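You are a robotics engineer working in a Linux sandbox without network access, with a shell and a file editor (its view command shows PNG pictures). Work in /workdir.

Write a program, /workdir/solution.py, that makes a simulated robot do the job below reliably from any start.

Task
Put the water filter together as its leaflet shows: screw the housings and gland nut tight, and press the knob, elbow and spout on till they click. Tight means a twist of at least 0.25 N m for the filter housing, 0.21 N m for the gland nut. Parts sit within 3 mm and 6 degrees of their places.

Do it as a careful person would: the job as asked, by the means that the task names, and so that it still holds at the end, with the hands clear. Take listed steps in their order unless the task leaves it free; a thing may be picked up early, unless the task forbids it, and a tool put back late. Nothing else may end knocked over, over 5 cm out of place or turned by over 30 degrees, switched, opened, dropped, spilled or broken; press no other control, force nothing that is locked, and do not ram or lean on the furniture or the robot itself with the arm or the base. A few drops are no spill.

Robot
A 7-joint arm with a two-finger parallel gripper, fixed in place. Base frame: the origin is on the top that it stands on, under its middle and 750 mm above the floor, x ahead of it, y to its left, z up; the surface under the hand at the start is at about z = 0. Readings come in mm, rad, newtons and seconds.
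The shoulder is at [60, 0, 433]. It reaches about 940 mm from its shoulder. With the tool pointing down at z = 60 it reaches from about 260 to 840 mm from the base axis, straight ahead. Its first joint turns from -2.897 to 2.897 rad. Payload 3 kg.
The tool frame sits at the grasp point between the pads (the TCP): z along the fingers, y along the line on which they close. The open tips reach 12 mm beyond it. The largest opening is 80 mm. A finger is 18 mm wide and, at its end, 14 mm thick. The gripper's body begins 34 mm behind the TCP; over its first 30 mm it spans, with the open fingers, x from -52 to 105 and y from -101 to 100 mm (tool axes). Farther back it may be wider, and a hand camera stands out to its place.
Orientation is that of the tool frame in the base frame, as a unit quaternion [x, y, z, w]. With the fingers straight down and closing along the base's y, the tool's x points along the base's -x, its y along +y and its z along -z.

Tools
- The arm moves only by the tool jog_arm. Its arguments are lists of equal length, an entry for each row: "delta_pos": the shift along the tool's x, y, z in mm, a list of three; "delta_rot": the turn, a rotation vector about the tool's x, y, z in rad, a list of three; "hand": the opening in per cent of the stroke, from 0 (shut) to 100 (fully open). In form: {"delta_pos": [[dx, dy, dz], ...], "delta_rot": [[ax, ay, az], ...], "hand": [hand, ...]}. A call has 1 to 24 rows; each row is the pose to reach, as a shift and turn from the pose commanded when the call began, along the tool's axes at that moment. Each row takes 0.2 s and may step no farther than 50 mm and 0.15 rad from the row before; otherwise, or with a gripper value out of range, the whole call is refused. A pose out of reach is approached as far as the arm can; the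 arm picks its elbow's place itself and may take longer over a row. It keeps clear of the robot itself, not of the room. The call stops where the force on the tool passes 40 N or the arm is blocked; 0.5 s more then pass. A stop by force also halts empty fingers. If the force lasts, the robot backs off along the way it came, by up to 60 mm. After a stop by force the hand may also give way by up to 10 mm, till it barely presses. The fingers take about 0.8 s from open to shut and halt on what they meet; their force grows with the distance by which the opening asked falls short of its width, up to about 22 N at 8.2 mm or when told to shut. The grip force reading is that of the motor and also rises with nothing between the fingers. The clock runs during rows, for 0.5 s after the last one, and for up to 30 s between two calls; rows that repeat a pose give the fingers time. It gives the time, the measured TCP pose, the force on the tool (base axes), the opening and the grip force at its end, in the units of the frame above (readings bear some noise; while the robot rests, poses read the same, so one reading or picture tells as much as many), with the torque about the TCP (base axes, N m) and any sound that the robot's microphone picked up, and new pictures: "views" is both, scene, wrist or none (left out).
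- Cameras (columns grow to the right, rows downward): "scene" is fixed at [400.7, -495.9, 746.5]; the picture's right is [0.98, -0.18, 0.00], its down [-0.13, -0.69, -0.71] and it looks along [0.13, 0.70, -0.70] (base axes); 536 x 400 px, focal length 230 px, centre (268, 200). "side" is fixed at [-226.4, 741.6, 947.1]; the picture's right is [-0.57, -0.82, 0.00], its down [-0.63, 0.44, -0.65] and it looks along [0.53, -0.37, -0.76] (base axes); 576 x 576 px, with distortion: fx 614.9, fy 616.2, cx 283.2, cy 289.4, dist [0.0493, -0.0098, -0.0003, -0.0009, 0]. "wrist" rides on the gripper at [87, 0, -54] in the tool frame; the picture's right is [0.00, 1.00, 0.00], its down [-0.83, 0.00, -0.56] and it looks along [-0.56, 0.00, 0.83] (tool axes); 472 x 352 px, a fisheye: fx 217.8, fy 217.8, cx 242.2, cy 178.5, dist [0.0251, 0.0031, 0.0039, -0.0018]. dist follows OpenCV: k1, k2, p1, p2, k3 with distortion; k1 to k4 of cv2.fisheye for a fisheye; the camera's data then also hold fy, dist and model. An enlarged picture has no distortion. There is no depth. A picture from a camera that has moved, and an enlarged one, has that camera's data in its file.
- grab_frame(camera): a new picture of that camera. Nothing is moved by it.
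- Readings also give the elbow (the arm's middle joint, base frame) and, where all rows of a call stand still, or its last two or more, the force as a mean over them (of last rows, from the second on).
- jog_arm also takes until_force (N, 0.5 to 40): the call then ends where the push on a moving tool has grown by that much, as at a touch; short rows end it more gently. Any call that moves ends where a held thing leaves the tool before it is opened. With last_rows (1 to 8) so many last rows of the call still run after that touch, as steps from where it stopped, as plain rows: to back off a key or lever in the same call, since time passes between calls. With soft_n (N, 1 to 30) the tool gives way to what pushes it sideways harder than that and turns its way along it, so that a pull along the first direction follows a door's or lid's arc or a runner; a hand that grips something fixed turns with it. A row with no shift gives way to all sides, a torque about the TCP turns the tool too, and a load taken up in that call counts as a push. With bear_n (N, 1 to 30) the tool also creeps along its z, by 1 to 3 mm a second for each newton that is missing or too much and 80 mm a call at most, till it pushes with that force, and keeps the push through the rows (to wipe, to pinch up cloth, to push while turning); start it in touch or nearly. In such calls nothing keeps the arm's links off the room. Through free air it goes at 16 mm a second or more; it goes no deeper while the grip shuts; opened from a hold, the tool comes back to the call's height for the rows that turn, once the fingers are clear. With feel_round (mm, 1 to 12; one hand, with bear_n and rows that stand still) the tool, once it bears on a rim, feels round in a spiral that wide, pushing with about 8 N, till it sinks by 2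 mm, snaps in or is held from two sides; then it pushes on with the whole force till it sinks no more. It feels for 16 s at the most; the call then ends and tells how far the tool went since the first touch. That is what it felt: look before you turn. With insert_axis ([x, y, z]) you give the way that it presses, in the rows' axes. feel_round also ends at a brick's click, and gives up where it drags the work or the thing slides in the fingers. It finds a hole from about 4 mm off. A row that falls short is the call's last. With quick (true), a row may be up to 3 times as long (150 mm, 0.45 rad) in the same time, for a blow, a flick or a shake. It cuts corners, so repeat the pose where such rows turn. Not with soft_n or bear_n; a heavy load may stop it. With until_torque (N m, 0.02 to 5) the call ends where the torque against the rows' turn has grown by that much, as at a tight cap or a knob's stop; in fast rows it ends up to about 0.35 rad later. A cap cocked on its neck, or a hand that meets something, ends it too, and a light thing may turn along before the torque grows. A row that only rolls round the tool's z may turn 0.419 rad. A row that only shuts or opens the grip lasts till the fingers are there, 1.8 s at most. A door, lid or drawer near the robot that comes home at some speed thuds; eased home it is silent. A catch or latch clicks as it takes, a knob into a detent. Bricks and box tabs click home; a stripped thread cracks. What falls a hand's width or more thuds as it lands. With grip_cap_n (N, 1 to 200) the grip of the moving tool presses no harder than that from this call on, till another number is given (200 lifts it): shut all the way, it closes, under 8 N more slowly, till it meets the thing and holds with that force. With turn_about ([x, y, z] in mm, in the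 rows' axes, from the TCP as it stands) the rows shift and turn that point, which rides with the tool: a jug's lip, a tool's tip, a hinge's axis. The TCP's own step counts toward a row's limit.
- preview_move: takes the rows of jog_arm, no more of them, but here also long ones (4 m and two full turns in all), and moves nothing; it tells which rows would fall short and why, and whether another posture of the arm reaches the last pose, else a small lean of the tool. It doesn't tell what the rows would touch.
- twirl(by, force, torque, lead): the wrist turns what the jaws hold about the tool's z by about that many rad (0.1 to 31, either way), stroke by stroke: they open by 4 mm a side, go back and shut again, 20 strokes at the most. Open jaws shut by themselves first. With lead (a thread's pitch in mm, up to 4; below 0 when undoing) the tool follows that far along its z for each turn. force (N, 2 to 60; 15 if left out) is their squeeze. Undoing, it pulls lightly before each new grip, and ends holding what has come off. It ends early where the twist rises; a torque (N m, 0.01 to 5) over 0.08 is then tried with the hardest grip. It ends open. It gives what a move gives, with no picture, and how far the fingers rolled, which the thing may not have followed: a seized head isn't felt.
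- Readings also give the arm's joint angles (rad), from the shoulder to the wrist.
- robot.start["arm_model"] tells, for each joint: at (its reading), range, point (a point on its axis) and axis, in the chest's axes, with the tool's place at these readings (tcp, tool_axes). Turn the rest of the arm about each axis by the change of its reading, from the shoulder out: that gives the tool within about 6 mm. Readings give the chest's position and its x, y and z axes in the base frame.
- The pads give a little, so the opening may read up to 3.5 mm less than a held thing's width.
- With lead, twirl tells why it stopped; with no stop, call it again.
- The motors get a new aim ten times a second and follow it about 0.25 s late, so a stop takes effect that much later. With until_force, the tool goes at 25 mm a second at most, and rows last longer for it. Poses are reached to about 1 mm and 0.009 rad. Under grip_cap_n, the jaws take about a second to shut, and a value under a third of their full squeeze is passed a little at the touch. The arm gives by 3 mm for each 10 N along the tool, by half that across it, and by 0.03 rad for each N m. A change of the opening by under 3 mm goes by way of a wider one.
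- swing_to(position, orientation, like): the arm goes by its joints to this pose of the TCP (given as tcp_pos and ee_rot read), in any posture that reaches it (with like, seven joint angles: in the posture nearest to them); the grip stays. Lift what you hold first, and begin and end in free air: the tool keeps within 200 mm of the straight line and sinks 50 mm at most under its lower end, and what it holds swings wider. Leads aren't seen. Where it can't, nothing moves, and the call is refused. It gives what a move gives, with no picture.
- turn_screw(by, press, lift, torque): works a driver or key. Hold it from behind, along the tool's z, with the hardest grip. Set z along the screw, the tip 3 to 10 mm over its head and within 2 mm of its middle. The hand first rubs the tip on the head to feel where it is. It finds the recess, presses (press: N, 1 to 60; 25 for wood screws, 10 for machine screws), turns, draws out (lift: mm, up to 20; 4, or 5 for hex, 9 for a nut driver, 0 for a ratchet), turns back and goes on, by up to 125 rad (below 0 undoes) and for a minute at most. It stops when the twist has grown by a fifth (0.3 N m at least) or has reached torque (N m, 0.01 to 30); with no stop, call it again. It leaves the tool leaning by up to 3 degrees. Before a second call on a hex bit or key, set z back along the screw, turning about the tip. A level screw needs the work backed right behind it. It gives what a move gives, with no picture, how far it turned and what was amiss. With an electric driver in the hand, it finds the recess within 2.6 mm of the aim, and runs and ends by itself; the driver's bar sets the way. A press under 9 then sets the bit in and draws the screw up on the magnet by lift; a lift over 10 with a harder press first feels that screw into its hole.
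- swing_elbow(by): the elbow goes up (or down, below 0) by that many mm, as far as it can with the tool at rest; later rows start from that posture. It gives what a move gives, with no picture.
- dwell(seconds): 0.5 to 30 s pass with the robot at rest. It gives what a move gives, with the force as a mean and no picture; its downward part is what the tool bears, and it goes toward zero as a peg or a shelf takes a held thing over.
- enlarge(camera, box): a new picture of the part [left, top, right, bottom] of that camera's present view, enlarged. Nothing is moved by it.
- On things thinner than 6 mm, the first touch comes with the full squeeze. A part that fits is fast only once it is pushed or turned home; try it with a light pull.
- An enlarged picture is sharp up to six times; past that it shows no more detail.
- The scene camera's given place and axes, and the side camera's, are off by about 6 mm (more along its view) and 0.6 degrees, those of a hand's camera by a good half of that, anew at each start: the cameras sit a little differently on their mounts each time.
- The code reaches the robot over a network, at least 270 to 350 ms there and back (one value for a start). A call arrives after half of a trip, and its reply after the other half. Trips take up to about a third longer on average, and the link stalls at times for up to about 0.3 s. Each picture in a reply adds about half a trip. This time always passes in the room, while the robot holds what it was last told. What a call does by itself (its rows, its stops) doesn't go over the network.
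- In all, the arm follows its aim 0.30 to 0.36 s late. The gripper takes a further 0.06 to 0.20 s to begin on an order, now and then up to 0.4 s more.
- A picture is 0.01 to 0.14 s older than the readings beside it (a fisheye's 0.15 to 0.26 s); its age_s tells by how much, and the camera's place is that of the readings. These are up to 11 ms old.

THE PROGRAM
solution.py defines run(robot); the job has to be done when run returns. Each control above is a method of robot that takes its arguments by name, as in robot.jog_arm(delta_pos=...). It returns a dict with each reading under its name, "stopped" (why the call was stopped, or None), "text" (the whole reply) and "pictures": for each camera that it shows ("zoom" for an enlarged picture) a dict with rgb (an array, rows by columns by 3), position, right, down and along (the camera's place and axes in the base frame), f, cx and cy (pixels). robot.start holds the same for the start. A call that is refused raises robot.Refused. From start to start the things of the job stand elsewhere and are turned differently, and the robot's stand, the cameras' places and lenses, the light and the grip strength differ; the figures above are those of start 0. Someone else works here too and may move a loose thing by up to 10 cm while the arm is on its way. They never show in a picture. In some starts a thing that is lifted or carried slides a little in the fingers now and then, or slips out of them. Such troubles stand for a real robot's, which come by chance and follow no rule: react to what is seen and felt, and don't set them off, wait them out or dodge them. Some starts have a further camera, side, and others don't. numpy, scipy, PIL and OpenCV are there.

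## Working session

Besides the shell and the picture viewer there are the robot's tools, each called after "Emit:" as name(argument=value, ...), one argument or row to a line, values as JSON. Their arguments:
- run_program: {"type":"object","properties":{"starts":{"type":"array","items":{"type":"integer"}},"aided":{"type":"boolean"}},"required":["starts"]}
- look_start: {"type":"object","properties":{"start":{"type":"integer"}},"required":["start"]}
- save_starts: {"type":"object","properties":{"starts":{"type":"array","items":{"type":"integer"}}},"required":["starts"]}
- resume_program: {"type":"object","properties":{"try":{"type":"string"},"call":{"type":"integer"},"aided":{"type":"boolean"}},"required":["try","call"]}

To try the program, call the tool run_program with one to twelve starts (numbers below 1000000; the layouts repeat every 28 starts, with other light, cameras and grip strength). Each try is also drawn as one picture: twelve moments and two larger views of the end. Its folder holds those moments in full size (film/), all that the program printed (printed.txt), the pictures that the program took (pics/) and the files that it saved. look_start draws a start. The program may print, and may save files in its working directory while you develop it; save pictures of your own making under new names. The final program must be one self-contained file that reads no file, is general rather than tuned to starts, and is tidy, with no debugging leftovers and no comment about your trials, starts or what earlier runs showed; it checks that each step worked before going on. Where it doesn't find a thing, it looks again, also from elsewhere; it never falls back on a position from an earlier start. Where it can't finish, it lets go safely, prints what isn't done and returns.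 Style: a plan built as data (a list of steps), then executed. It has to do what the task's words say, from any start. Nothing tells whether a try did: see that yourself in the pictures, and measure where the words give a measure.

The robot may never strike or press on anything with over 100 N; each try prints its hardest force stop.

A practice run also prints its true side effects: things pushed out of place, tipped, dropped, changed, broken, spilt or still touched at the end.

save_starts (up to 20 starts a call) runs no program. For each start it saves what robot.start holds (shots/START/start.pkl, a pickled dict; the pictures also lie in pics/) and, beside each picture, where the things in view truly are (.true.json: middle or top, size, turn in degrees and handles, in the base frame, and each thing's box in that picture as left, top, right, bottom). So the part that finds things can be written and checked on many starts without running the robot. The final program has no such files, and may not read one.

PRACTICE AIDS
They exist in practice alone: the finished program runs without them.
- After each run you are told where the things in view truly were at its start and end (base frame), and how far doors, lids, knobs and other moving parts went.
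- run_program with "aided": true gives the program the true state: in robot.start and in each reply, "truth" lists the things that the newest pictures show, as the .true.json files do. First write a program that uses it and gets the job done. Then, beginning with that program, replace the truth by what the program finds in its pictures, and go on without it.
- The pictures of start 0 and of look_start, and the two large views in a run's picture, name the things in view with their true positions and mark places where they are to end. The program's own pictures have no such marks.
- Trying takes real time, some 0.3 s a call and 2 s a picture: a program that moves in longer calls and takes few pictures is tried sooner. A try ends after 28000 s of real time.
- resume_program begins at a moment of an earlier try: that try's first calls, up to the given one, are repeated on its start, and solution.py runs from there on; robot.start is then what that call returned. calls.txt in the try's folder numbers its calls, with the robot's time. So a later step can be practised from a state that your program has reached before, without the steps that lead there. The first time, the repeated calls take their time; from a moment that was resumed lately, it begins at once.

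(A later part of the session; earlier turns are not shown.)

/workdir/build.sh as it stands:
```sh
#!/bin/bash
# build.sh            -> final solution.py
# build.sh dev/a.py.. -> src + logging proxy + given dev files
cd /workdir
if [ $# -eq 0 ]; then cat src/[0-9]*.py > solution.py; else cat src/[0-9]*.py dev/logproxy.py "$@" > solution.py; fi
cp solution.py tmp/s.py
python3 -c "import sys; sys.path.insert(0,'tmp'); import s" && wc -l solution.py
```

```bash
cd /workdir && cat src/45_vision.py src/47_room.py src/60_scout.py
```

```text
# ---------------------------------------------------------------- finding things in pictures

@dataclass
class Lens:
    """What all pictures of the hand camera share: its place on the tool and the tone of white."""
    mount: np.ndarray
    white: np.ndarray


class View:
    """An enlarged picture of the hand camera."""

    def __init__(self, picture, lens, gap):
        self.rgb, self.f, self.centre = picture["rgb"], picture["f"], np.array([picture["cx"], picture["cy"]]) - 0.5
        given = shift(picture["position"])
        given[:3, :3] = Rotation.from_matrix(np.transpose([picture["right"], picture["down"], picture["along"]])).as_matrix()
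        self.lens, self.tool = lens, given @ inverse(CAMERA)
        self.hand = [solid.moved(self.tool) for solid in hand_solids(gap)]
        self.develop()

    def develop(self):
        """Work out the tones: brightness, red over green and blue over green, as logarithms."""
        red, green, blue = cv2.split(np.log(cv2.GaussianBlur(self.rgb / self.lens.white, (0, 0), 0.8) + 8))
        brightness = (red + green + blue) / 3
        self.tones = cv2.merge([brightness - np.float32(np.percentile(brightness[::4, ::4], 75)), red - green, blue - green])

    @property
    def pose(self):
        return self.tool @ self.lens.mount

    @property
    def eye(self):
        return self.pose[:3, 3]

    def project(self, points):
        """The pixels of points, and how many mm a pixel spans there."""
        pose = self.pose
        local = (points - pose[:3, 3]) @ pose[:3, :3]
        depth = np.maximum(local[..., 2], 1e-3)
        return local[..., :2] / depth[..., None] * self.f + self.centre, depth / self.f

    def meets(self, ray, heights):
        """Where a line of sight comes down to each of the heights."""
        return self.eye + ray * ((heights - self.eye[2]) / min(ray[2], -0.1))[..., None]

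    def shows(self, points, margin=3):
        pixels = self.project(points)[0]
        return ((pixels > margin) & (pixels < np.array(self.tones.shape[1::-1]) - 1 - margin)).all(-1)

    def read(self, points):
        """The tones at points (..., n, 3)."""
        pixels = self.project(points)[0].astype(np.float32)
        tones = cv2.remap(self.tones, pixels.reshape(-1, *pixels.shape[-2:]), None, cv2.INTER_LINEAR,
                          borderMode=cv2.BORDER_REPLICATE)
        return tones.reshape(points.shape)

    def spots(self, mark):
        """Spots like the mark, as (strength, how well the surroundings suit, direction)."""
        small, around = (likeness(self.tones[::2, ::2], np.float32(COLOURS[name])) for name in (mark.colour, mark.around))
        size = mark.radius * self.f * max(-self.pose[2, 2], 0.5) / self.eye[2] / 2
        for contour in cv2.findContours(np.uint8(small > 0.3), cv2.RETR_LIST, cv2.CHAIN_APPROX_SIMPLE)[0]:
            if 0 < cv2.contourArea(contour, True) < 8 * size ** 2:
                cv2.drawContours(small, [contour], 0, 1.0, -1)
        contrast = cv2.GaussianBlur(small, (0, 0), 0.6 * size) - cv2.GaussianBlur(small, (0, 0), 1.7 * size)
        peaks = (contrast > 0.06) & (contrast == cv2.dilate(contrast, np.ones((int(size) * 2 + 1,) * 2)))
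        around = np.minimum(0.5 + cv2.blur(around, (int(size) * 4 + 15,) * 2), 1)
        return [(contrast[v, u], around[v, u], self.pose[:3, :3] @ [*((np.array([u, v]) * 2 - self.centre) / self.f), 1])
                for v, u in np.argwhere(peaks)]

    def samples(self, outline, poses):
        """An outline at poses (..., 4, 4), in the room's frame."""
        points, normals, facing, border = outline.seen_from(apply(inverse(poses), self.eye))
        return apply(poses, points), normals @ np.swapaxes(poses[..., :3, :3], -1, -2), facing, border

    def colour_match(self, outline, points, normals, border, depth):
        """For each sample: has the picture the right colour inside of it, and another one outside?"""
        inset = normals * np.minimum(outline.inset, depth)[:, None]
        inner, outer = (likeness(self.read(points + side * inset), outline.bounds) for side in (-1, 1))
        return inner - 0.5 * outer * border

    def visible(self, outline, pose, others):
        points, _, facing, _ = self.samples(outline, pose)
        if not (facing & self.shows(points)).any():
            return facing & False
        own = hidden(apply(inverse(pose), points), apply(inverse(pose), self.eye), outline.solids)
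        covered = hidden(points + 3 * unit(self.eye - points), self.eye, others + self.hand, -1.0)
        return facing & self.shows(points) & ~own & ~covered

    def edges(self, points, normals, reach):
        """For each sample the strongest edge near it: how far out along the normal, how strong, and a pixel's size."""
        pixel = self.project(points)[1]
        step, marks = np.maximum(reach / 10, 0.6 * pixel), np.arange(-14, 15)
        tones = self.read(points[:, None] + (step[:, None] * marks)[..., None] * normals[:, None]) * (0.4, 1, 1)
        slope = np.linalg.norm(tones[:, 4:] - tones[:, :-4] + 2 * (tones[:, 3:-1] - tones[:, 1:-3]), axis=-1) / 2
        peak = (slope[:, 1:-1] >= slope[:, :-2]) & (slope[:, 1:-1] >= slope[:, 2:])
        nearness = np.exp(-(step[:, None] * marks[3:-3] / np.maximum(reach, 2 * pixel[:, None])) ** 2)
        best = np.argmax(peak * np.sqrt(slope[:, 1:-1]) * nearness, axis=1)
        before, at, after = (slope[np.arange(len(best)), best + k] for k in range(3))
        finer = np.clip(0.5 * (before - after) / np.minimum(before - 2 * at + after, -1e-6), -1, 1)
        return (marks[3:-3][best] + finer) * step, at, pixel


def rough_scores(kind, poses, views):
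    """How well the colours in the pictures suit the thing at each of the poses."""
    outline, total, count = kind.outline, np.zeros(len(poses)), 8.0
    for view in views:
        points, normals, facing, border = view.samples(outline, poses)
        counted, shown = facing & outline.coloured, view.shows(points)
        total += (view.colour_match(outline, points, normals, border, 8) * counted * shown).sum(-1)
        count += (counted * np.where(shown, 1, 0.25)).sum(-1)
    return total / count


def score(kind, pose, views, others):
    """How well edges and colours bear out the pose, from 0 to 1."""
    outline = kind.outline
    edged, matched = [np.zeros(len(outline.points) // 16 + 3)], [np.zeros(outline.coloured.sum() // 20 + 2)]
    for view in views:
        seen = view.visible(outline, pose, others)
        if seen.any():
            points, normals, _, border = view.samples(outline, pose)
            offset, strength, pixel = view.edges(points[seen], normals[seen], 1.5)
            edged.append(np.minimum(strength / 0.12, 1) * np.exp(-(offset / np.hypot(0.9, 1.2 * pixel)) ** 2))
            matched.append(view.colour_match(outline, points, normals, border, 2.5)[seen & outline.coloured])
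    return math.sqrt(np.concatenate(edged).mean() * max(np.concatenate(matched).mean(), 0))


ON_THE_LEVEL = (50, 50, 1e-3, 1e-5, 1e-5, 1)
NEARBY = (4, 4, 1e-3, 1e-5, 1e-5, 0.02)
ANY_WAY = (50, 50, 10, 0.4, 0.4, 1)
KNOWN_MOUNT = (1e-3,) * 3 + (1e-6,) * 3


def fit(kind, pose, views, others, slack=ON_THE_LEVEL, reach=6.0, axes=np.eye(4), mount_slack=KNOWN_MOUNT):
    """Move a pose till the outline lies on the pictures' edges. `slack` tells how far it may shift
    along and turn about the `axes`; with `mount_slack` the camera's mount is set right as well."""
    start, seen = pose, [(view, view.visible(kind.outline, pose, others)) for view in views]
    seen = [(view, mask) for view, mask in seen if mask.sum() > 4]
    prior, moved, R = np.diag(1 / np.square([*slack, *mount_slack])), np.zeros(12), axes[:3, :3]
    for span in np.geomspace(reach, 1.0, 6) if seen else ():
        middle, rows = apply(pose, kind.middle), []
        for view, mask in seen:
            points, normals = (column[mask] for column in view.samples(kind.outline, pose)[:2])
            offset, strength, pixel = view.edges(points, normals, span)
            camera = view.pose[:3, :3]
            rows.append(np.column_stack([
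                normals @ R, np.cross(points - middle, normals) @ R, -normals @ camera,
                -np.cross(points - view.eye, normals) @ camera, offset, np.minimum(strength / 0.15, 1), pixel]))
        rows = np.concatenate(rows)
        J, (offset, strength, pixel), step = rows[:, :12], rows[:, 12:].T, np.zeros(12)
        for spread in (1.0, 0.6, 0.4):
            outlier = (offset - J @ step) / np.hypot(spread * span, 0.7 * pixel)
            weight = strength / (1 + outlier ** 2) ** 2 / (0.6 ** 2 + (2 * pixel) ** 2)
            step = np.linalg.solve(J.T * weight @ J + prior, J.T * weight @ offset - prior @ moved)
        moved += step
        pose = shift(R @ step[:3]) @ about(middle, turn(R @ step[3:6])) @ pose
        views[0].lens.mount = views[0].lens.mount @ shift(step[6:9]) @ turn(step[9:])
    return shift(pose[:3, 3] - start[:3, 3]) @ about(start[:3, 3], aligning(start[:3, 2], pose[:3, 2])) @ start if kind.symmetric else pose


def sightings(mark, height, views, others, within):
    """The clearest spots like the mark that no other thing accounts for, as (view, direction, weight)."""
    spots = [(*spot, view) for view in views for spot in view.spots(mark)]
    found, places = [], []
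    for _, weight, ray, view in sorted(spots, key=lambda spot: -spot[0] * spot[1] ** 2):
        place, above = view.meets(ray, np.array([height, height + 10]))
        if len(found) < 24 and within(place) and all(np.linalg.norm(place - other) > 0.4 * mark.radius for other in places):
            places.append(place)
            if not hidden(above, view.eye, others + view.hand, -2.0):
                found.append((view, ray, weight))
    return found


def guesses(kind, views, others, floors, within):
    """Rough poses of the thing, best first."""
    found, centres, radii = [], kind.balls[:, :3], kind.balls[:, 3]
    for mark in kind.marks:
        offsets, rests = apply(kind.rests, mark.points).reshape(-1, 3), np.repeat(kind.rests, len(mark.points), axis=0)
        for view, ray, weight in sightings(mark, offsets[:, 2].max(), views, others, within):
            place = view.meets(ray, np.array(offsets[:, 2].mean()))
            levels = {solid.pose[2, 3] + solid.half[2] for solid in floors if solid.distance(place * (1, 1, 0)) < 40}
            poses = np.concatenate([shift(view.meets(ray, offsets[:, 2] + level) - offsets) @ rests for level in levels])
            poses = poses[np.abs(clearance(apply(poses, centres), radii, floors) + 2) < 6]
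            if len(poses):
                showing = [view] + [other for other in views if other is not view and other.shows(place, 10)]
                poses = poses[np.argsort(-rough_scores(kind, poses, showing[:2]))[:3]]
                poses = (shift(NUDGES * min(0.3 * mark.radius, 4))[:, None] @ poses).reshape(-1, 4, 4)
                scores = rough_scores(kind, poses, showing)
                found.append((weight * scores.max(), poses[scores.argmax()]))
    distinct = []
    for _, pose in sorted(found, key=lambda pair: -pair[0]):
        if all(np.linalg.norm(apply(pose, kind.middle) - apply(other, kind.middle)) > 12 for other in distinct):
            distinct.append(pose)
    return distinct


NUDGES = np.array([(x, y, 0) for x in (-1, 0, 1) for y in (-1, 0, 1)])


# ---------------------------------------------------------------- what is where

REACH = 900.0
LIKELY, SURE = 0.42, 0.55


class Room:
    """The things of the job, each with the pose at which it was last seen."""

    def __init__(self, parts):
        self.base, self.board, self.leaflet = Thing("filter base", BASE), Thing("board", FULL_BOARD), Thing("leaflet", LEAFLET)
        self.parts = parts
        self.things = [self.base, self.board, self.leaflet] + parts
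        self.spots = []       # places on the table at which parts have stood
        self.decoys = []      # (kind, place) of what looked like a part from afar but was none

    def move(self, thing, pose):
        for part in self.parts:
            if part.on is thing:
                part.pose = pose @ inverse(thing.pose) @ part.pose
        thing.pose = pose

    def solids(self, *without):
        return [solid for thing in self.things if thing not in without for solid in thing.solids()]

    def in_sight(self, *without):
        """The solids that can hide something."""
        return STAND + self.solids(*without)

    def obstacles(self, *without):
        return [TABLE, WALL.moved(self.base.pose)] + self.solids(*without)

    def floors(self, thing):
        """The solids that the thing may rest on."""
        return [TABLE] + (self.base.solids() + self.board.solids() if thing in self.parts else [])

    def in_reach(self, point):
        behind = self.base.pose is not None and WALL.moved(self.base.pose).distance(point) < 20
        return np.linalg.norm((point - SHOULDER)[:2]) < REACH and not behind

    def settle(self, thing, pose, views):
        """The best fit near a pose, as (score, pose); a part that is seen from two sides may also prove to be tilted."""
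        kind, others = thing.kind, self.in_sight(thing)
        fits = [fit(kind, pose, views, others)]
        if thing in self.parts and sum(view.shows(apply(pose, kind.middle)) for view in views) > 1:
            tilted = fit(kind, fit(kind, fits[0], views, others, ANY_WAY), views, others, ANY_WAY, 3)
            gap = clearance(apply(tilted[None], kind.balls[:, :3]), kind.balls[:, 3], self.floors(thing))[0]
            fits += [tilted] * int(-3 < gap < 4)
        scores = [score(kind, pose, views, others) - 0.04 * k for k, pose in enumerate(fits)]
        return max(scores), fits[np.argmax(scores)]

    def locate(self, carrier, views):
        """Set right the pose of the base or the board, going by it and by all that is on it."""
        riders = [part for part in self.parts if part.on is carrier]
        kind = carrier.kind.loaded([(part.kind, inverse(carrier.pose) @ part.pose) for part in riders])
        others = self.in_sight(carrier, *riders)
        pose = fit(kind, fit(kind, carrier.pose, views, others, NEARBY), views, others, NEARBY, 2.5)
        carrier.score = score(kind, pose, views, others)
        self.move(carrier, pose)

    def free(self, thing, pose):
        """Whether the place is neither another part's nor a decoy's."""
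        middle = apply(pose, thing.kind.middle)
        rivals = [solid for other in self.parts if other is not thing for solid in other.solids()]
        return thing not in self.parts or (all(solid.distance(middle) > 0 for solid in rivals) and all(
            np.linalg.norm(middle - place) > 25 for kind, place in self.decoys if kind is thing.kind))

    def search(self, thing, views, within=None):
        """Put the thing at its most likely place in the pictures; tells whether there is one."""
        def best(poses):
            fits = [self.settle(thing, pose, views) for pose in [pose for pose in poses if self.free(thing, pose)][:8]]
            return max((pair for pair in fits if pair[0] > LIKELY and self.free(thing, pair[1])),
                       key=lambda pair: pair[0], default=None)

        holders = [] if self.board.pose is None else [self.board.pose @ pose for pose in HOLDERS.get(thing.kind, [])]
        found = best(holders) or best([thing.pose] * (thing.pose is not None) + guesses(
            thing.kind, views, self.in_sight(thing), self.floors(thing), within or self.in_reach))
        thing.score = found[0] if found else 0.0
        if found:
            self.move(thing, found[1])
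        return bool(found)

    def search_leaflet(self, views):
        places = shift([(u, v, 0) for u in range(-240, 241, 15) for v in range(200, 370, 12)])
        poses = (self.base.pose @ places[:, None] @ turn(Z, np.arange(-16, 17, 4) * DEG)).reshape(-1, 4, 4)
        views = [view for view in views if view.shows(apply(self.base.pose, (0, 220, 60)), -60)] or views
        scores = np.concatenate([rough_scores(LEAFLET, some, views) for some in np.array_split(poses, 24)])
        self.leaflet.pose = fit(LEAFLET, fit(LEAFLET, poses[scores.argmax()], views, STAND, reach=14), views, STAND)

    def white(self, views):
        """The colour of the base's top."""
        points = apply(self.base.pose, [(u, v, BASE_TOP) for u in range(-170, 171, 20) for v in (-42, 42)])
        tones = [view.read(points[None])[0, view.shows(points) & ~hidden(points, view.eye, STAND + view.hand)] for view in views]
        _, red, blue = np.median(np.concatenate(tones), axis=0)
        return views[0].lens.white * np.exp(np.float32((red, 0, blue)) * 1.05)


# ---------------------------------------------------------------- getting about and looking

LOOKOUTS = [(-0.55, 0, elbow, 0, wrist, -math.pi) for elbow, wrist in ((2.585, 0.68), (2.55, 0.62), (2.62, 0.75))]
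BEARINGS = (-134 * DEG, 100 * DEG)
CLUTTER = box((-2000, 2000), (-2000, 2000), (0, 140))      # where things not yet found may stand
MOUNT_SLACK = (4, 4, 8, 0.008, 0.008, 0.008)


class Scout:
    """Moves the empty hand about and keeps the room's model true to the pictures."""

    def __init__(self, arm, room):
        self.arm, self.room = arm, room
        self.lens = Lens(CAMERA.copy(), np.ones(3, np.float32))
        self.fisheye = arm.robot.start["pictures"]["wrist"]
        self.rng = np.random.default_rng(0)

    def shoot(self, offset, half):
        """An enlarged picture of a square of the hand camera's view, `offset` pixels off its axis."""
        size = np.array(self.fisheye["rgb"].shape[1::-1])
        u, v = np.clip(np.add(offset, (self.fisheye["cx"], self.fisheye["cy"])), half, size - half)
        reply = self.arm.robot.enlarge(camera="wrist", box=[round(a) for a in (u - half, v - half, u + half, v + half)])
        self.arm.listen(reply)
        return View(reply["pictures"]["zoom"], self.lens, self.arm.gap)

    def look(self, point, radius):
        """An enlarged picture of what is within `radius` of a point."""
        local, f = apply(inverse(self.arm.pose @ self.lens.mount), point), self.fisheye["f"]
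        half = np.clip(f * math.atan2(radius, np.linalg.norm(local)), 40, 100)
        return self.shoot(f * between(local, Z) * unit(local[:2]), int(half))

    def swing(self, way):
        for joints in way:
            for leg in legs(self.arm.joints, joints):
                if not self.arm.swing(leg):
                    raise Trouble("the arm was stopped on its way")

    def go(self, joints, extra=()):
        """Take the empty hand to a posture, round the things in the room."""
        way = route(self.arm.joints, joints, self.room.obstacles() + list(extra), hand_balls(self.arm.opening), self.rng)
        if way is None:
            raise Trouble("there is no clear way for the arm")
        self.swing(way)

    def visit(self, point, distance, spins=np.arange(8) * 45, earlier=()):
        """Aim the camera at a point from above, from another side than in earlier views,
        with the hand over anything that may stand around."""
        tilts = turn(headings(8)[:, :3, 0], np.array([[14], [32]]) * DEG).reshape(-1, 1, 4, 4)
        eyes = (shift(point) @ tilts @ turn(Z, np.array(spins) * DEG) @ shift(0, 0, distance) @ DOWN).reshape(-1, 4, 4)
        around = [solid for solid in self.room.in_sight() if solid.distance(point) > 12]
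        extra = 12.0 * hidden(eyes[:, :3, 3], point, around, -8.0)
        for view in earlier:
            extra += 12 * np.exp(-(np.linalg.norm(unit(eyes[:, :3, 3] - point) - unit(view.eye - point), axis=-1) / 0.5) ** 2)
        found = stations((eyes @ inverse(CAMERA))[:, None], self.room.obstacles() + [CLUTTER], self.arm.opening, extra)
        if found:
            self.go(min(found, key=lambda station: station.cost + travel(station.joints[0], self.arm.joints)).joints[0], [CLUTTER])
            self.arm.jog([self.arm.aim])
        return bool(found)

    def survey(self, number):
        """Pictures of everything in reach, taken on a sweep of the first joint."""
        bearings = np.linspace(*BEARINGS, 10 + number % 2)[::1 if self.arm.joints[0] < np.mean(BEARINGS) else -1]
        postures = [np.array([bearing, *LOOKOUTS[number % 3]]) for bearing in bearings]
        raised = np.array([np.clip(self.arm.joints[0], *BEARINGS), *postures[0][1:]])
        if self.room.base.pose is None:
            self.arm.line(shift(0, 0, max(460 - self.arm.pose[2, 3], 0)) @ self.arm.pose, 45)
            self.swing([raised])
        else:
            self.go(raised, [CLUTTER])
        views = []
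        for joints in postures:
            self.swing([joints])
            views += [self.shoot((0, -78), 100), self.shoot((0, 8), 84)]
        return views

    def calibrate(self, views):
        """Learn the camera's white and its true place on the hand from the base, seen from several sides."""
        room, base = self.room, self.room.base
        self.lens.white = room.white(views)
        for view in views:
            view.develop()
        room.search_leaflet(views)
        close, start = [], heading(self.arm.pose[:3, 1]) / DEG
        for spin_by, along, distance in ((0, -110, 250), (90, 110, 330), (180, -110, 330), (270, 110, 250)):
            point = apply(base.pose, (along, 0, BASE_TOP))
            if self.visit(point, distance, start + spin_by + np.array([-25, 0, 25])):
                close.append(self.look(point, 115))
        for reach, some in ((12, close), (6, close), (4, close + views)):
            base.pose = fit(BASE, base.pose, some or views, STAND, reach=reach, mount_slack=MOUNT_SLACK)
        base.score = score(BASE, base.pose, close or views, STAND)

    def take_stock(self):
        """Find the base, then the board and the parts."""
        room = self.room
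        for number in range(3):
            views = self.survey(number)
            if room.base.score < SURE and room.search(room.base, views):
                self.calibrate(views)
            if room.base.score < SURE:
                room.base.pose, self.lens.mount = None, CAMERA.copy()
                continue
            if all([room.search(thing, views) for thing in [room.board] + room.parts if thing.pose is None]):
                break
        for thing in (room.base, room.board):
            if thing.pose is None:
                raise Trouble(f"the {thing.name} is nowhere to be seen")
        room.board.kind = BOARD
        for part in room.parts:
            part.score = min(part.score, LIKELY if part.kind.size < 26 else 1.0)
        room.spots = [part.middle * (1, 1, 0) for part in room.parts if part.pose is not None and abs(part.pose[2, 3]) < 3]

    def confirm(self, thing, views):
        """Set a thing's place right from close pictures; tells whether the last of them shows it there."""
        others = self.room.in_sight(thing)
        pose = fit(thing.kind, thing.pose, views, others)
        thing.score = score(thing.kind, pose, views[-1:], others)
        if thing.score > LIKELY:
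            thing.pose, thing.score = pose, 1.0
        return thing.score > LIKELY

    def blind_to(self, thing, view):
        """Whether too little of the thing is in view to judge by."""
        outline = thing.kind.outline
        return view.visible(outline, thing.pose, self.room.in_sight(thing)).sum() < 0.3 * view.samples(outline, thing.pose)[2].sum()

    def look_around(self, thing, radius):
        """Search for a thing within `radius` of its last place, from two sides."""
        place, views = thing.middle, []
        for _ in range(2):
            if self.visit(place, 250 + 0.55 * radius, earlier=views):
                views.append(self.look(place, radius))
        return bool(views) and self.room.search(thing, views, lambda point: np.linalg.norm((point - place)[:2]) < 1.15 * radius)

    def find(self, thing):
        """Make sure of a thing whose place is in doubt: look around where it was, then everywhere."""
        for number in range(1, 5):
            radii = [] if thing.pose is None else [35 + thing.kind.size, 200]
            if thing.score > SURE or any(self.look_around(thing, radius) for radius in radii):
                return
            if thing.pose is not None and number > 1:
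                self.room.decoys.append((thing.kind, thing.middle))
            if not self.room.search(thing, self.survey(number)):
                thing.pose = None if thing in self.room.parts else thing.pose
        raise Trouble(f"the {thing.name} is nowhere to be seen")
```

```bash
cd /workdir && cat src/50_planner.py src/70_grips.py dev/full.py dev/logproxy.py
```

```text
# ---------------------------------------------------------------- planning postures and ways

@dataclass
class Station:
    """A short path of the tool, from where it works out to free air, with joints for each pose."""
    index: int
    poses: np.ndarray
    joints: np.ndarray
    cost: float


def posture_cost(q, solids, balls):
    """How cramped each posture is; infinite where it may not be taken."""
    cost = np.full(len(q), np.inf)
    valid = joint_room(q) > 0.03
    if valid.any():
        q = q[valid]
        room, own = arm_gaps(q, solids, balls)
        room = room.min(-1)
        tight = (6 * np.exp(-(room - 12) / 12) + 6 * np.exp(-(own - 7) / 10) + 4 * np.exp(-joint_room(q) / 0.12)
                 + 3 * np.exp(-(q[:, 3] - 0.6) / 0.2) + q[:, 2] ** 2 * (0.8 + 2 * np.exp(-np.abs(q[:, 1]) / 0.15)))
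        cost[valid] = np.where((room > 12) & (own > 7), tight, np.inf)
    return cost


def hand_cost(poses, solids, gap):
    """How cramped the hand is at each pose; infinite where it would touch."""
    balls, body = hand_balls(gap), len(HAND_BALLS)
    centres, solids = apply(poses, balls[:, :3]), solids + STAND[:2]
    back = gaps(centres[:, :body], balls[:body, 3], solids)
    tips = gaps(centres[:, body:], balls[body:, 3], solids)
    cost = (8 * np.exp(-(back - 3) / 5) + 3 * np.exp(-tips / 3)).sum(-1)
    return np.where((back.min(-1) > 3) & (tips.min(-1) > 0.3), cost, np.inf)


def stations(paths, solids, gap, extra=0.0, most=160):
    """The best ways for the arm to run any of the paths (n, k, 4, 4), cheapest first."""
    cost = np.zeros(len(paths)) + extra
    for poses in (paths[:, :1], paths):
        free = np.flatnonzero(np.isfinite(cost))
        if len(free):
            cost[free] += hand_cost(poses[free].reshape(-1, 4, 4), solids, gap).reshape(len(free), -1).max(-1) / 2
    free = np.flatnonzero(np.isfinite(cost))
    if not len(free):
        return []
    balls = hand_balls(gap)[::3]
    q, index = postures(paths[free, 0], int(np.clip(900 // len(free), 24, 120)))
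    index = free[index]
    track, worst = q[:, None], posture_cost(q, solids, balls)
    for k in range(1, paths.shape[1] + 1):
        total = worst + cost[index]
        keep = np.argsort(total)[:min(np.isfinite(total).sum(), 4 * most if k < paths.shape[1] else most)]
        track, worst, index = track[keep], worst[keep], index[keep]
        if k < paths.shape[1] and len(keep):
            track = np.concatenate([track, follow(track[:, -1], paths[index, k])[:, None]], 1)
            worst = np.maximum(worst, posture_cost(track[:, -1], solids, balls))
    return [Station(i, paths[i], joints, c + cost[i]) for i, joints, c in zip(index, track, worst)]


def travel(a, b):
    """A measure of the way between postures."""
    return np.linalg.norm(a - b, axis=-1)


def route(start, goal, solids, balls, rng):
    """Postures to pass through from start to goal, along straight lines of the joints; None if there are none."""
    def slack(q):
        hand = gaps(apply(link_frames(q)[:, 7], balls[:, :3]), balls[:, 3], solids + STAND[:2])
        return np.column_stack([hand, *arm_gaps(q, solids, balls)])

    ends = np.array([start, goal])
    given = slack(ends) - 1.5
    wanted = np.append(np.full(given.shape[1] - 1, 28), 16)

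    def clear(q):
        grown = given + 30 * travel(q[:, None], ends)[..., None]
        return (slack(q) > np.minimum(grown.min(1), wanted)).all(-1)

    def joined(a, b):
        q = np.linspace(a, b, int(travel(a, b) / 0.03) + 9)[1:]
        return clear(q[4::8]).all() and clear(q).all()

    if joined(start, goal):
        return [goal]
    for spread in (0.35, 0.7, 1.2):
        share = np.clip(rng.uniform(-0.3, 1.3, (700, 1)), 0, 1)
        q = start + share * (goal - start) + rng.normal(0, spread, (700, 7)) * rng.uniform(0.2, 1, (700, 1))
        q = np.clip(q, LOW + 0.1, HIGH - 0.1)
        nodes = np.concatenate([ends, q[clear(q)][:160]])
        toll = 0.3 + np.maximum(link_frames(nodes)[:, 7, 2, 3] - 250, 0) / 250
        rest = 1.6 * travel(nodes, goal)
        queue, parent, tests = [(0.0, 0.0, 0, 0)], {}, 0
        while queue and tests < 500:
            _, spent, node, before = heapq.heappop(queue)
            tests += node not in parent
            if node in parent or (node and not joined(nodes[before], nodes[node])):
                continue
            parent[node] = before
            if node == 1:
                way = [1]
                while parent[way[0]]:
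                    way.insert(0, parent[way[0]])
                return list(nodes[way])
            for other, cost in enumerate(spent + travel(nodes, nodes[node]) + toll):
                heapq.heappush(queue, (cost + rest[other], cost, other, node))
    return None


def legs(start, goal):
    """Split a line of the joints into legs along which the tool keeps near its chord."""
    tool = link_frames(np.linspace(start, goal, 9))[:, 7, :3, 3]
    bow = np.linalg.norm(tool - np.linspace(tool[0], tool[-1], 9), axis=-1).max()
    if bow < 110 and tool[:, 2].min() > min(tool[0, 2], tool[-1, 2]) - 30:
        return [goal]
    middle = (start + goal) / 2
    return legs(start, middle) + legs(middle, goal)


def rows_along(start, way):
    """Tool poses, close enough to be rows, along the joint lines from start through the way."""
    q = np.concatenate([np.linspace(a, b, 40) for a, b in zip([start, *way], way)])
    poses = link_frames(q)[:, 7]
    steps = np.maximum(apart(poses[:-1], poses[1:], 250) / 30, np.abs(np.diff(q, axis=0)).max(-1) / 0.13)
    done = np.concatenate([[0], np.cumsum(steps)])
    marks = np.linspace(0, done[-1], int(done[-1]) + 2)[1:]
    return link_frames(np.stack([np.interp(marks, done, column) for column in q.T], -1))[:, 7]


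def tracked(start, poses):
    """The joints that the arm takes when it is jogged through the poses from the joints `start`."""
    track = [np.atleast_2d(start)]
    for pose in poses:
        track.append(follow(track[-1], pose))
    return np.concatenate(track[1:])


def carrying(start, station, solids, balls, rng):
    """Rows that take a held part to a station, and their cost with the postures that they lead to."""
    way = route(start, station.joints[-1], solids, balls, rng)
    if way is None:
        return None, np.inf
    rows = rows_along(start, way)
    track = tracked(start, np.concatenate([rows, station.poses[::-1]]))
    cost = posture_cost(track, solids, balls[::3])
    planned = posture_cost(station.joints, solids, balls[::3]).max()
    return rows, station.cost - planned + cost[len(rows):].max() + 0.5 * cost[:len(rows)].max() + 0.05 * len(rows)


# ---------------------------------------------------------------- choosing grips

ROOM_TO_OPEN = 13.0       # by how much the fingers open wider than the part
LIFT = 75.0


@dataclass
class Seat:
    """Where a part goes on the base or the board. Heights are counted from its final place there."""
    on: str
    pose: np.ndarray
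    entry: float          # the height at which it may first touch
    let_go: float = 0.0   # the height at which the fingers leave it


STANDS = {ELBOW: Seat("board", shift(*ELBOW_HOLDER, 10), 16), SPOUT: Seat("board", shift(*SPOUT_HOLDER, 10), 34)}
ON_THE_TABLE = Seat("", np.eye(4), 0)


@dataclass
class Goal:
    """The poses that would do for a part in the hand, what each costs later on, and the seat that they are for."""
    poses: np.ndarray
    seat: Seat
    extra: np.ndarray = 0.0

    @property
    def rise(self):
        return max(self.seat.entry - self.seat.let_go + 14, 60)


@dataclass
class Choice:
    cost: float
    hold: Hold
    pose: np.ndarray      # the part's pose, spun about its axis to suit the hold
    station: Station
    goal: Goal


def up(height, pose):
    return shift(np.multiply.outer(height, Z)) @ pose


def ways_out(tools, rise, slant=0.0):
    """For tool poses (n, 4, 4): paths upward, square to the line on which the fingers close, or back along the fingers."""
    closing = tools[:, :3, 1]
    direction = unit((1 - slant) * (Z - closing[:, 2:] * closing) - slant * tools[:, :3, 2])
    return shift(direction[:, None] * np.linspace(0, rise, 4)[:, None]) @ tools[:, None]


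def workable(tools, rise, solids, width, extra=0.0, slant=0.0):
    """The stations for those tool poses that point down and close nearly level."""
    slope = np.abs(tools[:, 2, 1])
    extra = extra + np.where((slope < 0.6) & (tools[:, 2, 2] < -0.35), 15 * slope, np.inf)
    return stations(ways_out(tools, rise, slant), solids, width + ROOM_TO_OPEN, extra)


def choose(part, goal, solids, joints):
    """The best way to take the part up with a hold that also suits the goal; None if there is none."""
    best, poses = None, part.pose @ part.kind.spins
    for hold in part.kind.holds:
        if best and best.cost < hold.cost + 9:
            break
        picks = workable(poses @ hold.tool, LIFT, solids, hold.width)
        if not picks and (part.kind not in STANDS or part.pose[2, 2] < 0.7):
            picks = workable(poses @ hold.tool, LIFT, solids, hold.width, 2.0, slant=1.0)
        places = picks and workable(goal.poses @ hold.tool, goal.rise, solids, hold.width, goal.extra)
        if places:
            above, there = (np.array([station.joints[-1] for station in some]) for some in (picks, places))
            onward = (np.array([station.cost for station in places]) + travel(above[:, None], there)).min(-1)
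            costs = hold.cost + np.array([station.cost for station in picks]) + onward + 0.4 * travel(above, joints)
            if not best or costs.min() < best.cost:
                station = picks[costs.argmin()]
                best = Choice(costs.min(), hold, poses[station.index], station, goal)
    return best


def onward_costs(part, rests, goal, solids):
    """For each pose at which the part could be set down: what it costs to take it from there to the goal."""
    costs = np.full(len(rests), np.inf)
    for hold in part.kind.holds:
        if costs.min() < hold.cost + 6:
            break
        places = workable(goal.poses @ hold.tool, goal.rise, solids, hold.width, goal.extra)
        for station in places and workable(rests @ hold.tool, LIFT, solids, hold.width):
            costs[station.index] = min(costs[station.index], hold.cost + station.cost + places[0].cost)
    return costs


def choose_strokes(thread, pose, solids, joints):
    """The hold, the station and the angle of the strokes that turn a part best; None if there are none."""
    best = (np.inf, None)
    for span in thread.spans:
        for hold in thread.holds:
            if best[0] > hold.cost + 9 / span + 2:
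                tools = pose @ headings(72)[:, None] @ turn(Z, np.linspace(0, span, 7)) @ hold.tool
                paths = np.concatenate([tools, ways_out(tools[:, -1], LIFT)[:, 1:]], 1)
                for station in stations(paths, solids, hold.width + 9, most=40):
                    cost = hold.cost + 9 / span + station.cost + 0.4 * travel(station.joints[-1], joints)
                    best = min(best, (cost, (hold, station, span)), key=lambda pair: pair[0])
    return best[1]


# ======== DEV: hooks round the real program
def S(T): return 'None' if T is None else f'({T[0,3]:.1f},{T[1,3]:.1f},{T[2,3]:.1f} y{heading(T[:3,0])/DEG:.0f} t{between(T[:3,2],Z)/DEG:.1f})'
DEV = {}
def truth_error(th, pose=None):
    pose = th.pose if pose is None else pose
    T = DEV['r'].truth
    if pose is None or not T: return '?'
    c = apply(pose, (8.5, 0, 20) if th.kind is ELBOW else (32.4, 0, 76) if th.kind is SPOUT else th.kind.middle)
    ts = [t for t in T if th.name.rstrip(' 123') in t['name']]
    if not ts: return '?'
    t = min(ts, key=lambda t: np.linalg.norm(c - t['centre'])); return f"err {(c - t['centre']).round(1).tolist()} tilt {t['tilt']}"
def hook(cls, name, after=None, before=None):
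    old = getattr(cls, name)
    def new(self, *a, **k):
        state = before(self, *a, **k) if before else None
        t0 = time.process_time(); out = old(self, *a, **k)
        if after: after(self, out, state, time.process_time() - t0, *a, **k)
        return out
    setattr(cls, name, new)
def keep(self, v, state, dt, *a):
    f = DEV['f']
    with open('looks.pkl', 'ab') as o:
        pickle.dump(dict(n=DEV['r'].n, png=cv2.imencode('.png', v.rgb)[1], f=v.f, centre=v.centre, tool=v.tool, pose=f.arm.pose, gap=f.arm.gap, joints=f.arm.joints, lens=(v.lens.mount, v.lens.white),
                         things=[(t.name, t.pose, t.score, t.on and t.on.name) for t in f.room.things], held=f.held and f.held.name, grip=f.grip, truth=DEV['r'].truth, step=DEV.get('step'), spots=f.room.spots), o)
hook(Scout, 'shoot', keep)
def lean_of(h): return round(math.degrees(math.acos(np.clip(-h.tool[2, 2], -1, 1))))
hook(Fitter, 'prepare', lambda s, c, _, dt, p, seat: log(f'PREP {p.name} at {S(p.pose)} {truth_error(p)} cost {c.cost:.0f} lean {lean_of(c.hold)} w{c.hold.width} to {c.goal.seat.on or "table"} cpu {dt:.0f}'))
hook(Scout, 'confirm', lambda s, ok, p0, dt, th, v: log(f'CONF #{DEV["r"].n} {th.name} {ok} s{th.score:.2f} moved {np.linalg.norm(th.middle - p0):.1f} {S(th.pose)} {truth_error(th)}'), lambda s, th, v: th.middle)
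hook(Room, 'search', lambda s, ok, _, dt, th, v, *a: log(f'SRCH #{DEV["r"].n} {th.name} {ok} s{th.score:.2f} {S(th.pose)} {truth_error(th)} views {len(v)} cpu {dt:.1f}'))
hook(Room, 'locate', lambda s, o, p0, dt, th, v: log(f'LOCA #{DEV["r"].n} {th.name} s{th.score:.2f} by {(th.pose[:2, 3] - p0[:2, 3]).round(1)} {(heading(th.pose[:3, 0]) - heading(p0[:3, 0])) / DEG:.2f} riders ' + ' '.join(truth_error(p)[4:-7] for p in s.parts if p.on is th and p.kind is RING)), lambda s, th, v: th.pose)
hook(Fitter, 'stroke', lambda s, a, _, dt, b, ax, sp, th, tw: (DEV.update(turned=DEV.get('turned', 0) + a), is_tight(tw, th) and (log(f'TIGHT after {DEV.pop("turned") / math.tau:.2f} turns, twists {np.round(tw[-14:], 2).tolist()}'))))
hook(Fitter, 'close_on', lambda s, ok, _, dt, p, h: log(f'GRIP {p.name} {ok} gap {s.arm.gap} of {h.width} force {DEV["r"].last["grasp_force"]}'))
def after_sight(s, pose, st, dt, *a):
    d = st[0] @ inverse(s.grip); d = inverse(s.grip) @ st[0]; p = s.held
    foot = apply(inverse(s.grip), (0, 0, 0)) - apply(inverse(st[0]), (0, 0, 0))
    log(f'SIGHT #{DEV["r"].n} {p.name} foot moved {foot.round(1)} turned {(rotvec(d) / DEG).round(1)} {truth_error(p)} (before {truth_error(p, s.arm.pose @ inverse(st[0]))}) base moved {(s.room.base.pose[:2, 3] - st[1][:2, 3]).round(1)} goal {S(pose)}')
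hook(Fitter, 'sight', after_sight, lambda s, *a: (s.grip, s.room.base.pose))
hook(Fitter, 'lower', lambda s, ok, _, dt, pose, seat: log(f'LOWER {s.held.name} {ok} dz {s.held.pose[2, 3] - pose[2, 3]:.1f} {truth_error(s.held)}'))
_strokes = choose_strokes
def choose_strokes(*a):
    s = _strokes(*a); log('STROKES', s and (lean_of(s[0]), round(s[1].cost), s[2])); return s
_carry_out = carry_out
def carry_out(fitter, step, part):
    DEV['step'] = step.part; log(f'STEP {step.part} #{DEV["r"].n} t{DEV["r"].last["time_s"]:.0f} cpu {time.process_time():.0f}'); return _carry_out(fitter, step, part)
hook(Fitter, '__init__', lambda s, *a: DEV.update(f=s))
def watch_truth(self, out, st, dt, reply):
    T, f = reply.get('truth'), DEV.get('f')
    if not T or not f: return
    T = [t for t in T if not any(k in t['name'] for k in ('base', 'leaflet', 'board'))]
    old = DEV.setdefault('T', [dict(t) for t in T])
    if len(old) == len(T):
        for o, t in zip(old, T):
            near = np.linalg.norm(np.array(t['centre']) - f.arm.pose[:3, 3]) < 130 and DEV.get('step', '').rstrip(' 123') in t['name']
            if np.linalg.norm(np.array(o['centre']) - t['centre']) > 2.5 or near:
                if not near: log(f'MOVED #{DEV["r"].n} {t["name"]} {o["centre"]} -> {t["centre"]} tilt {t["tilt"]} tcp {f.arm.pose[:3, 3].round()}')
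                o.update(t)
hook(Arm, 'read', watch_truth)
_print = print
def print(*a, **k):
    if 'file' in k: return _print(*a, **k)
    log('PRINT', *a); _print(*a)
_run = run
def run(robot):
    DEV['r'] = r = Proxy(robot)
    try: _run(r)
    except Exception: log('CRASH', traceback.format_exc()); _print('CRASH')
    log(f'END t{r.last["time_s"]:.0f} cpu {time.process_time():.0f}')
    b = DEV['f'].room.base.pose
    for t in r.truth or []: log('FINAL', t['name'], apply(inverse(b), t['centre']).round(1), t['tilt'], round(t['yaw'] - heading(b[:3, 0]) / DEG) % 360)


# ======== DEV: logging proxy
import pickle, sys, time, traceback
np.set_printoptions(precision=2, suppress=True, linewidth=220)
OUT = None
def log(*a):
    global OUT
    if OUT is None: OUT = open('out.txt', 'w')
    print(*a, file=OUT); OUT.flush()
KEYS = ('time_s','tcp_pos','ee_rot','wrist_force','moment','finger_gap','grasp_force','joint angles','elbow','chest position','chest axes')
class Proxy:
    def __init__(s, robot):
        s._r = robot; s.start = robot.start; s.Refused = robot.Refused; s.n = 0; s.truth = robot.start.get('truth'); s.last = robot.start
    def __getattr__(s, name):
        fn = getattr(s._r, name)
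        def call(**kw):
            short = {k: (np.round(v, 2).tolist() if isinstance(v, (list, float)) else v) for k, v in kw.items() if k not in ('delta_pos', 'delta_rot', 'hand', 'orientation', 'like')}
            if 'hand' in kw: short = dict(n=len(kw['hand']), d=np.round(kw['delta_pos'][-1], 1).tolist(), r=np.round(kw['delta_rot'][-1], 3).tolist(), h=round(kw['hand'][-1] * .8, 1), **short)
            s.n += 1
            try: r = fn(**kw)
            except s.Refused as e:
                log(f'  #{s.n} {name} {short} REFUSED {e}'); raise
            if 'truth' in r: s.truth = r['truth']
            if 'tcp_pos' in r:
                s.last = r
                extra = [l[:150] for l in r['text'].split('\n') if l.split(':')[0] not in KEYS + ('mean force',) and 'joints allow a turn' not in l and not l.startswith('stopped')]
                st = str(r['stopped'] or '').replace('the force on the tool changed by as much as was asked', 'TOUCH').replace("; the commanded pose now lies on the row's line, as far along as the tool got", '').replace('stopped in ', '')
                f = lambda v: ','.join('%g' % x for x in v)
                log(f"  #{s.n} {name[:5]} {' '.join(f'{k}={f(v) if isinstance(v, list) else v}' for k, v in short.items() if k != 'position')} > t{r['time_s']:.0f} p {f(r['tcp_pos'])} F {f(r['wrist_force'])} M {f(r['moment'])} g {r['finger_gap']} q {f(np.round(r['joint angles'], 2))}", st, extra or '')
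            elif 'heard' in r.get('text', ''): log('  pic', [l for l in r['text'].split('\n') if 'heard' in l])
            return r
        return call
```

```bash
cd /workdir && ./build.sh dev/full.py
```

```text
1775 solution.py
```

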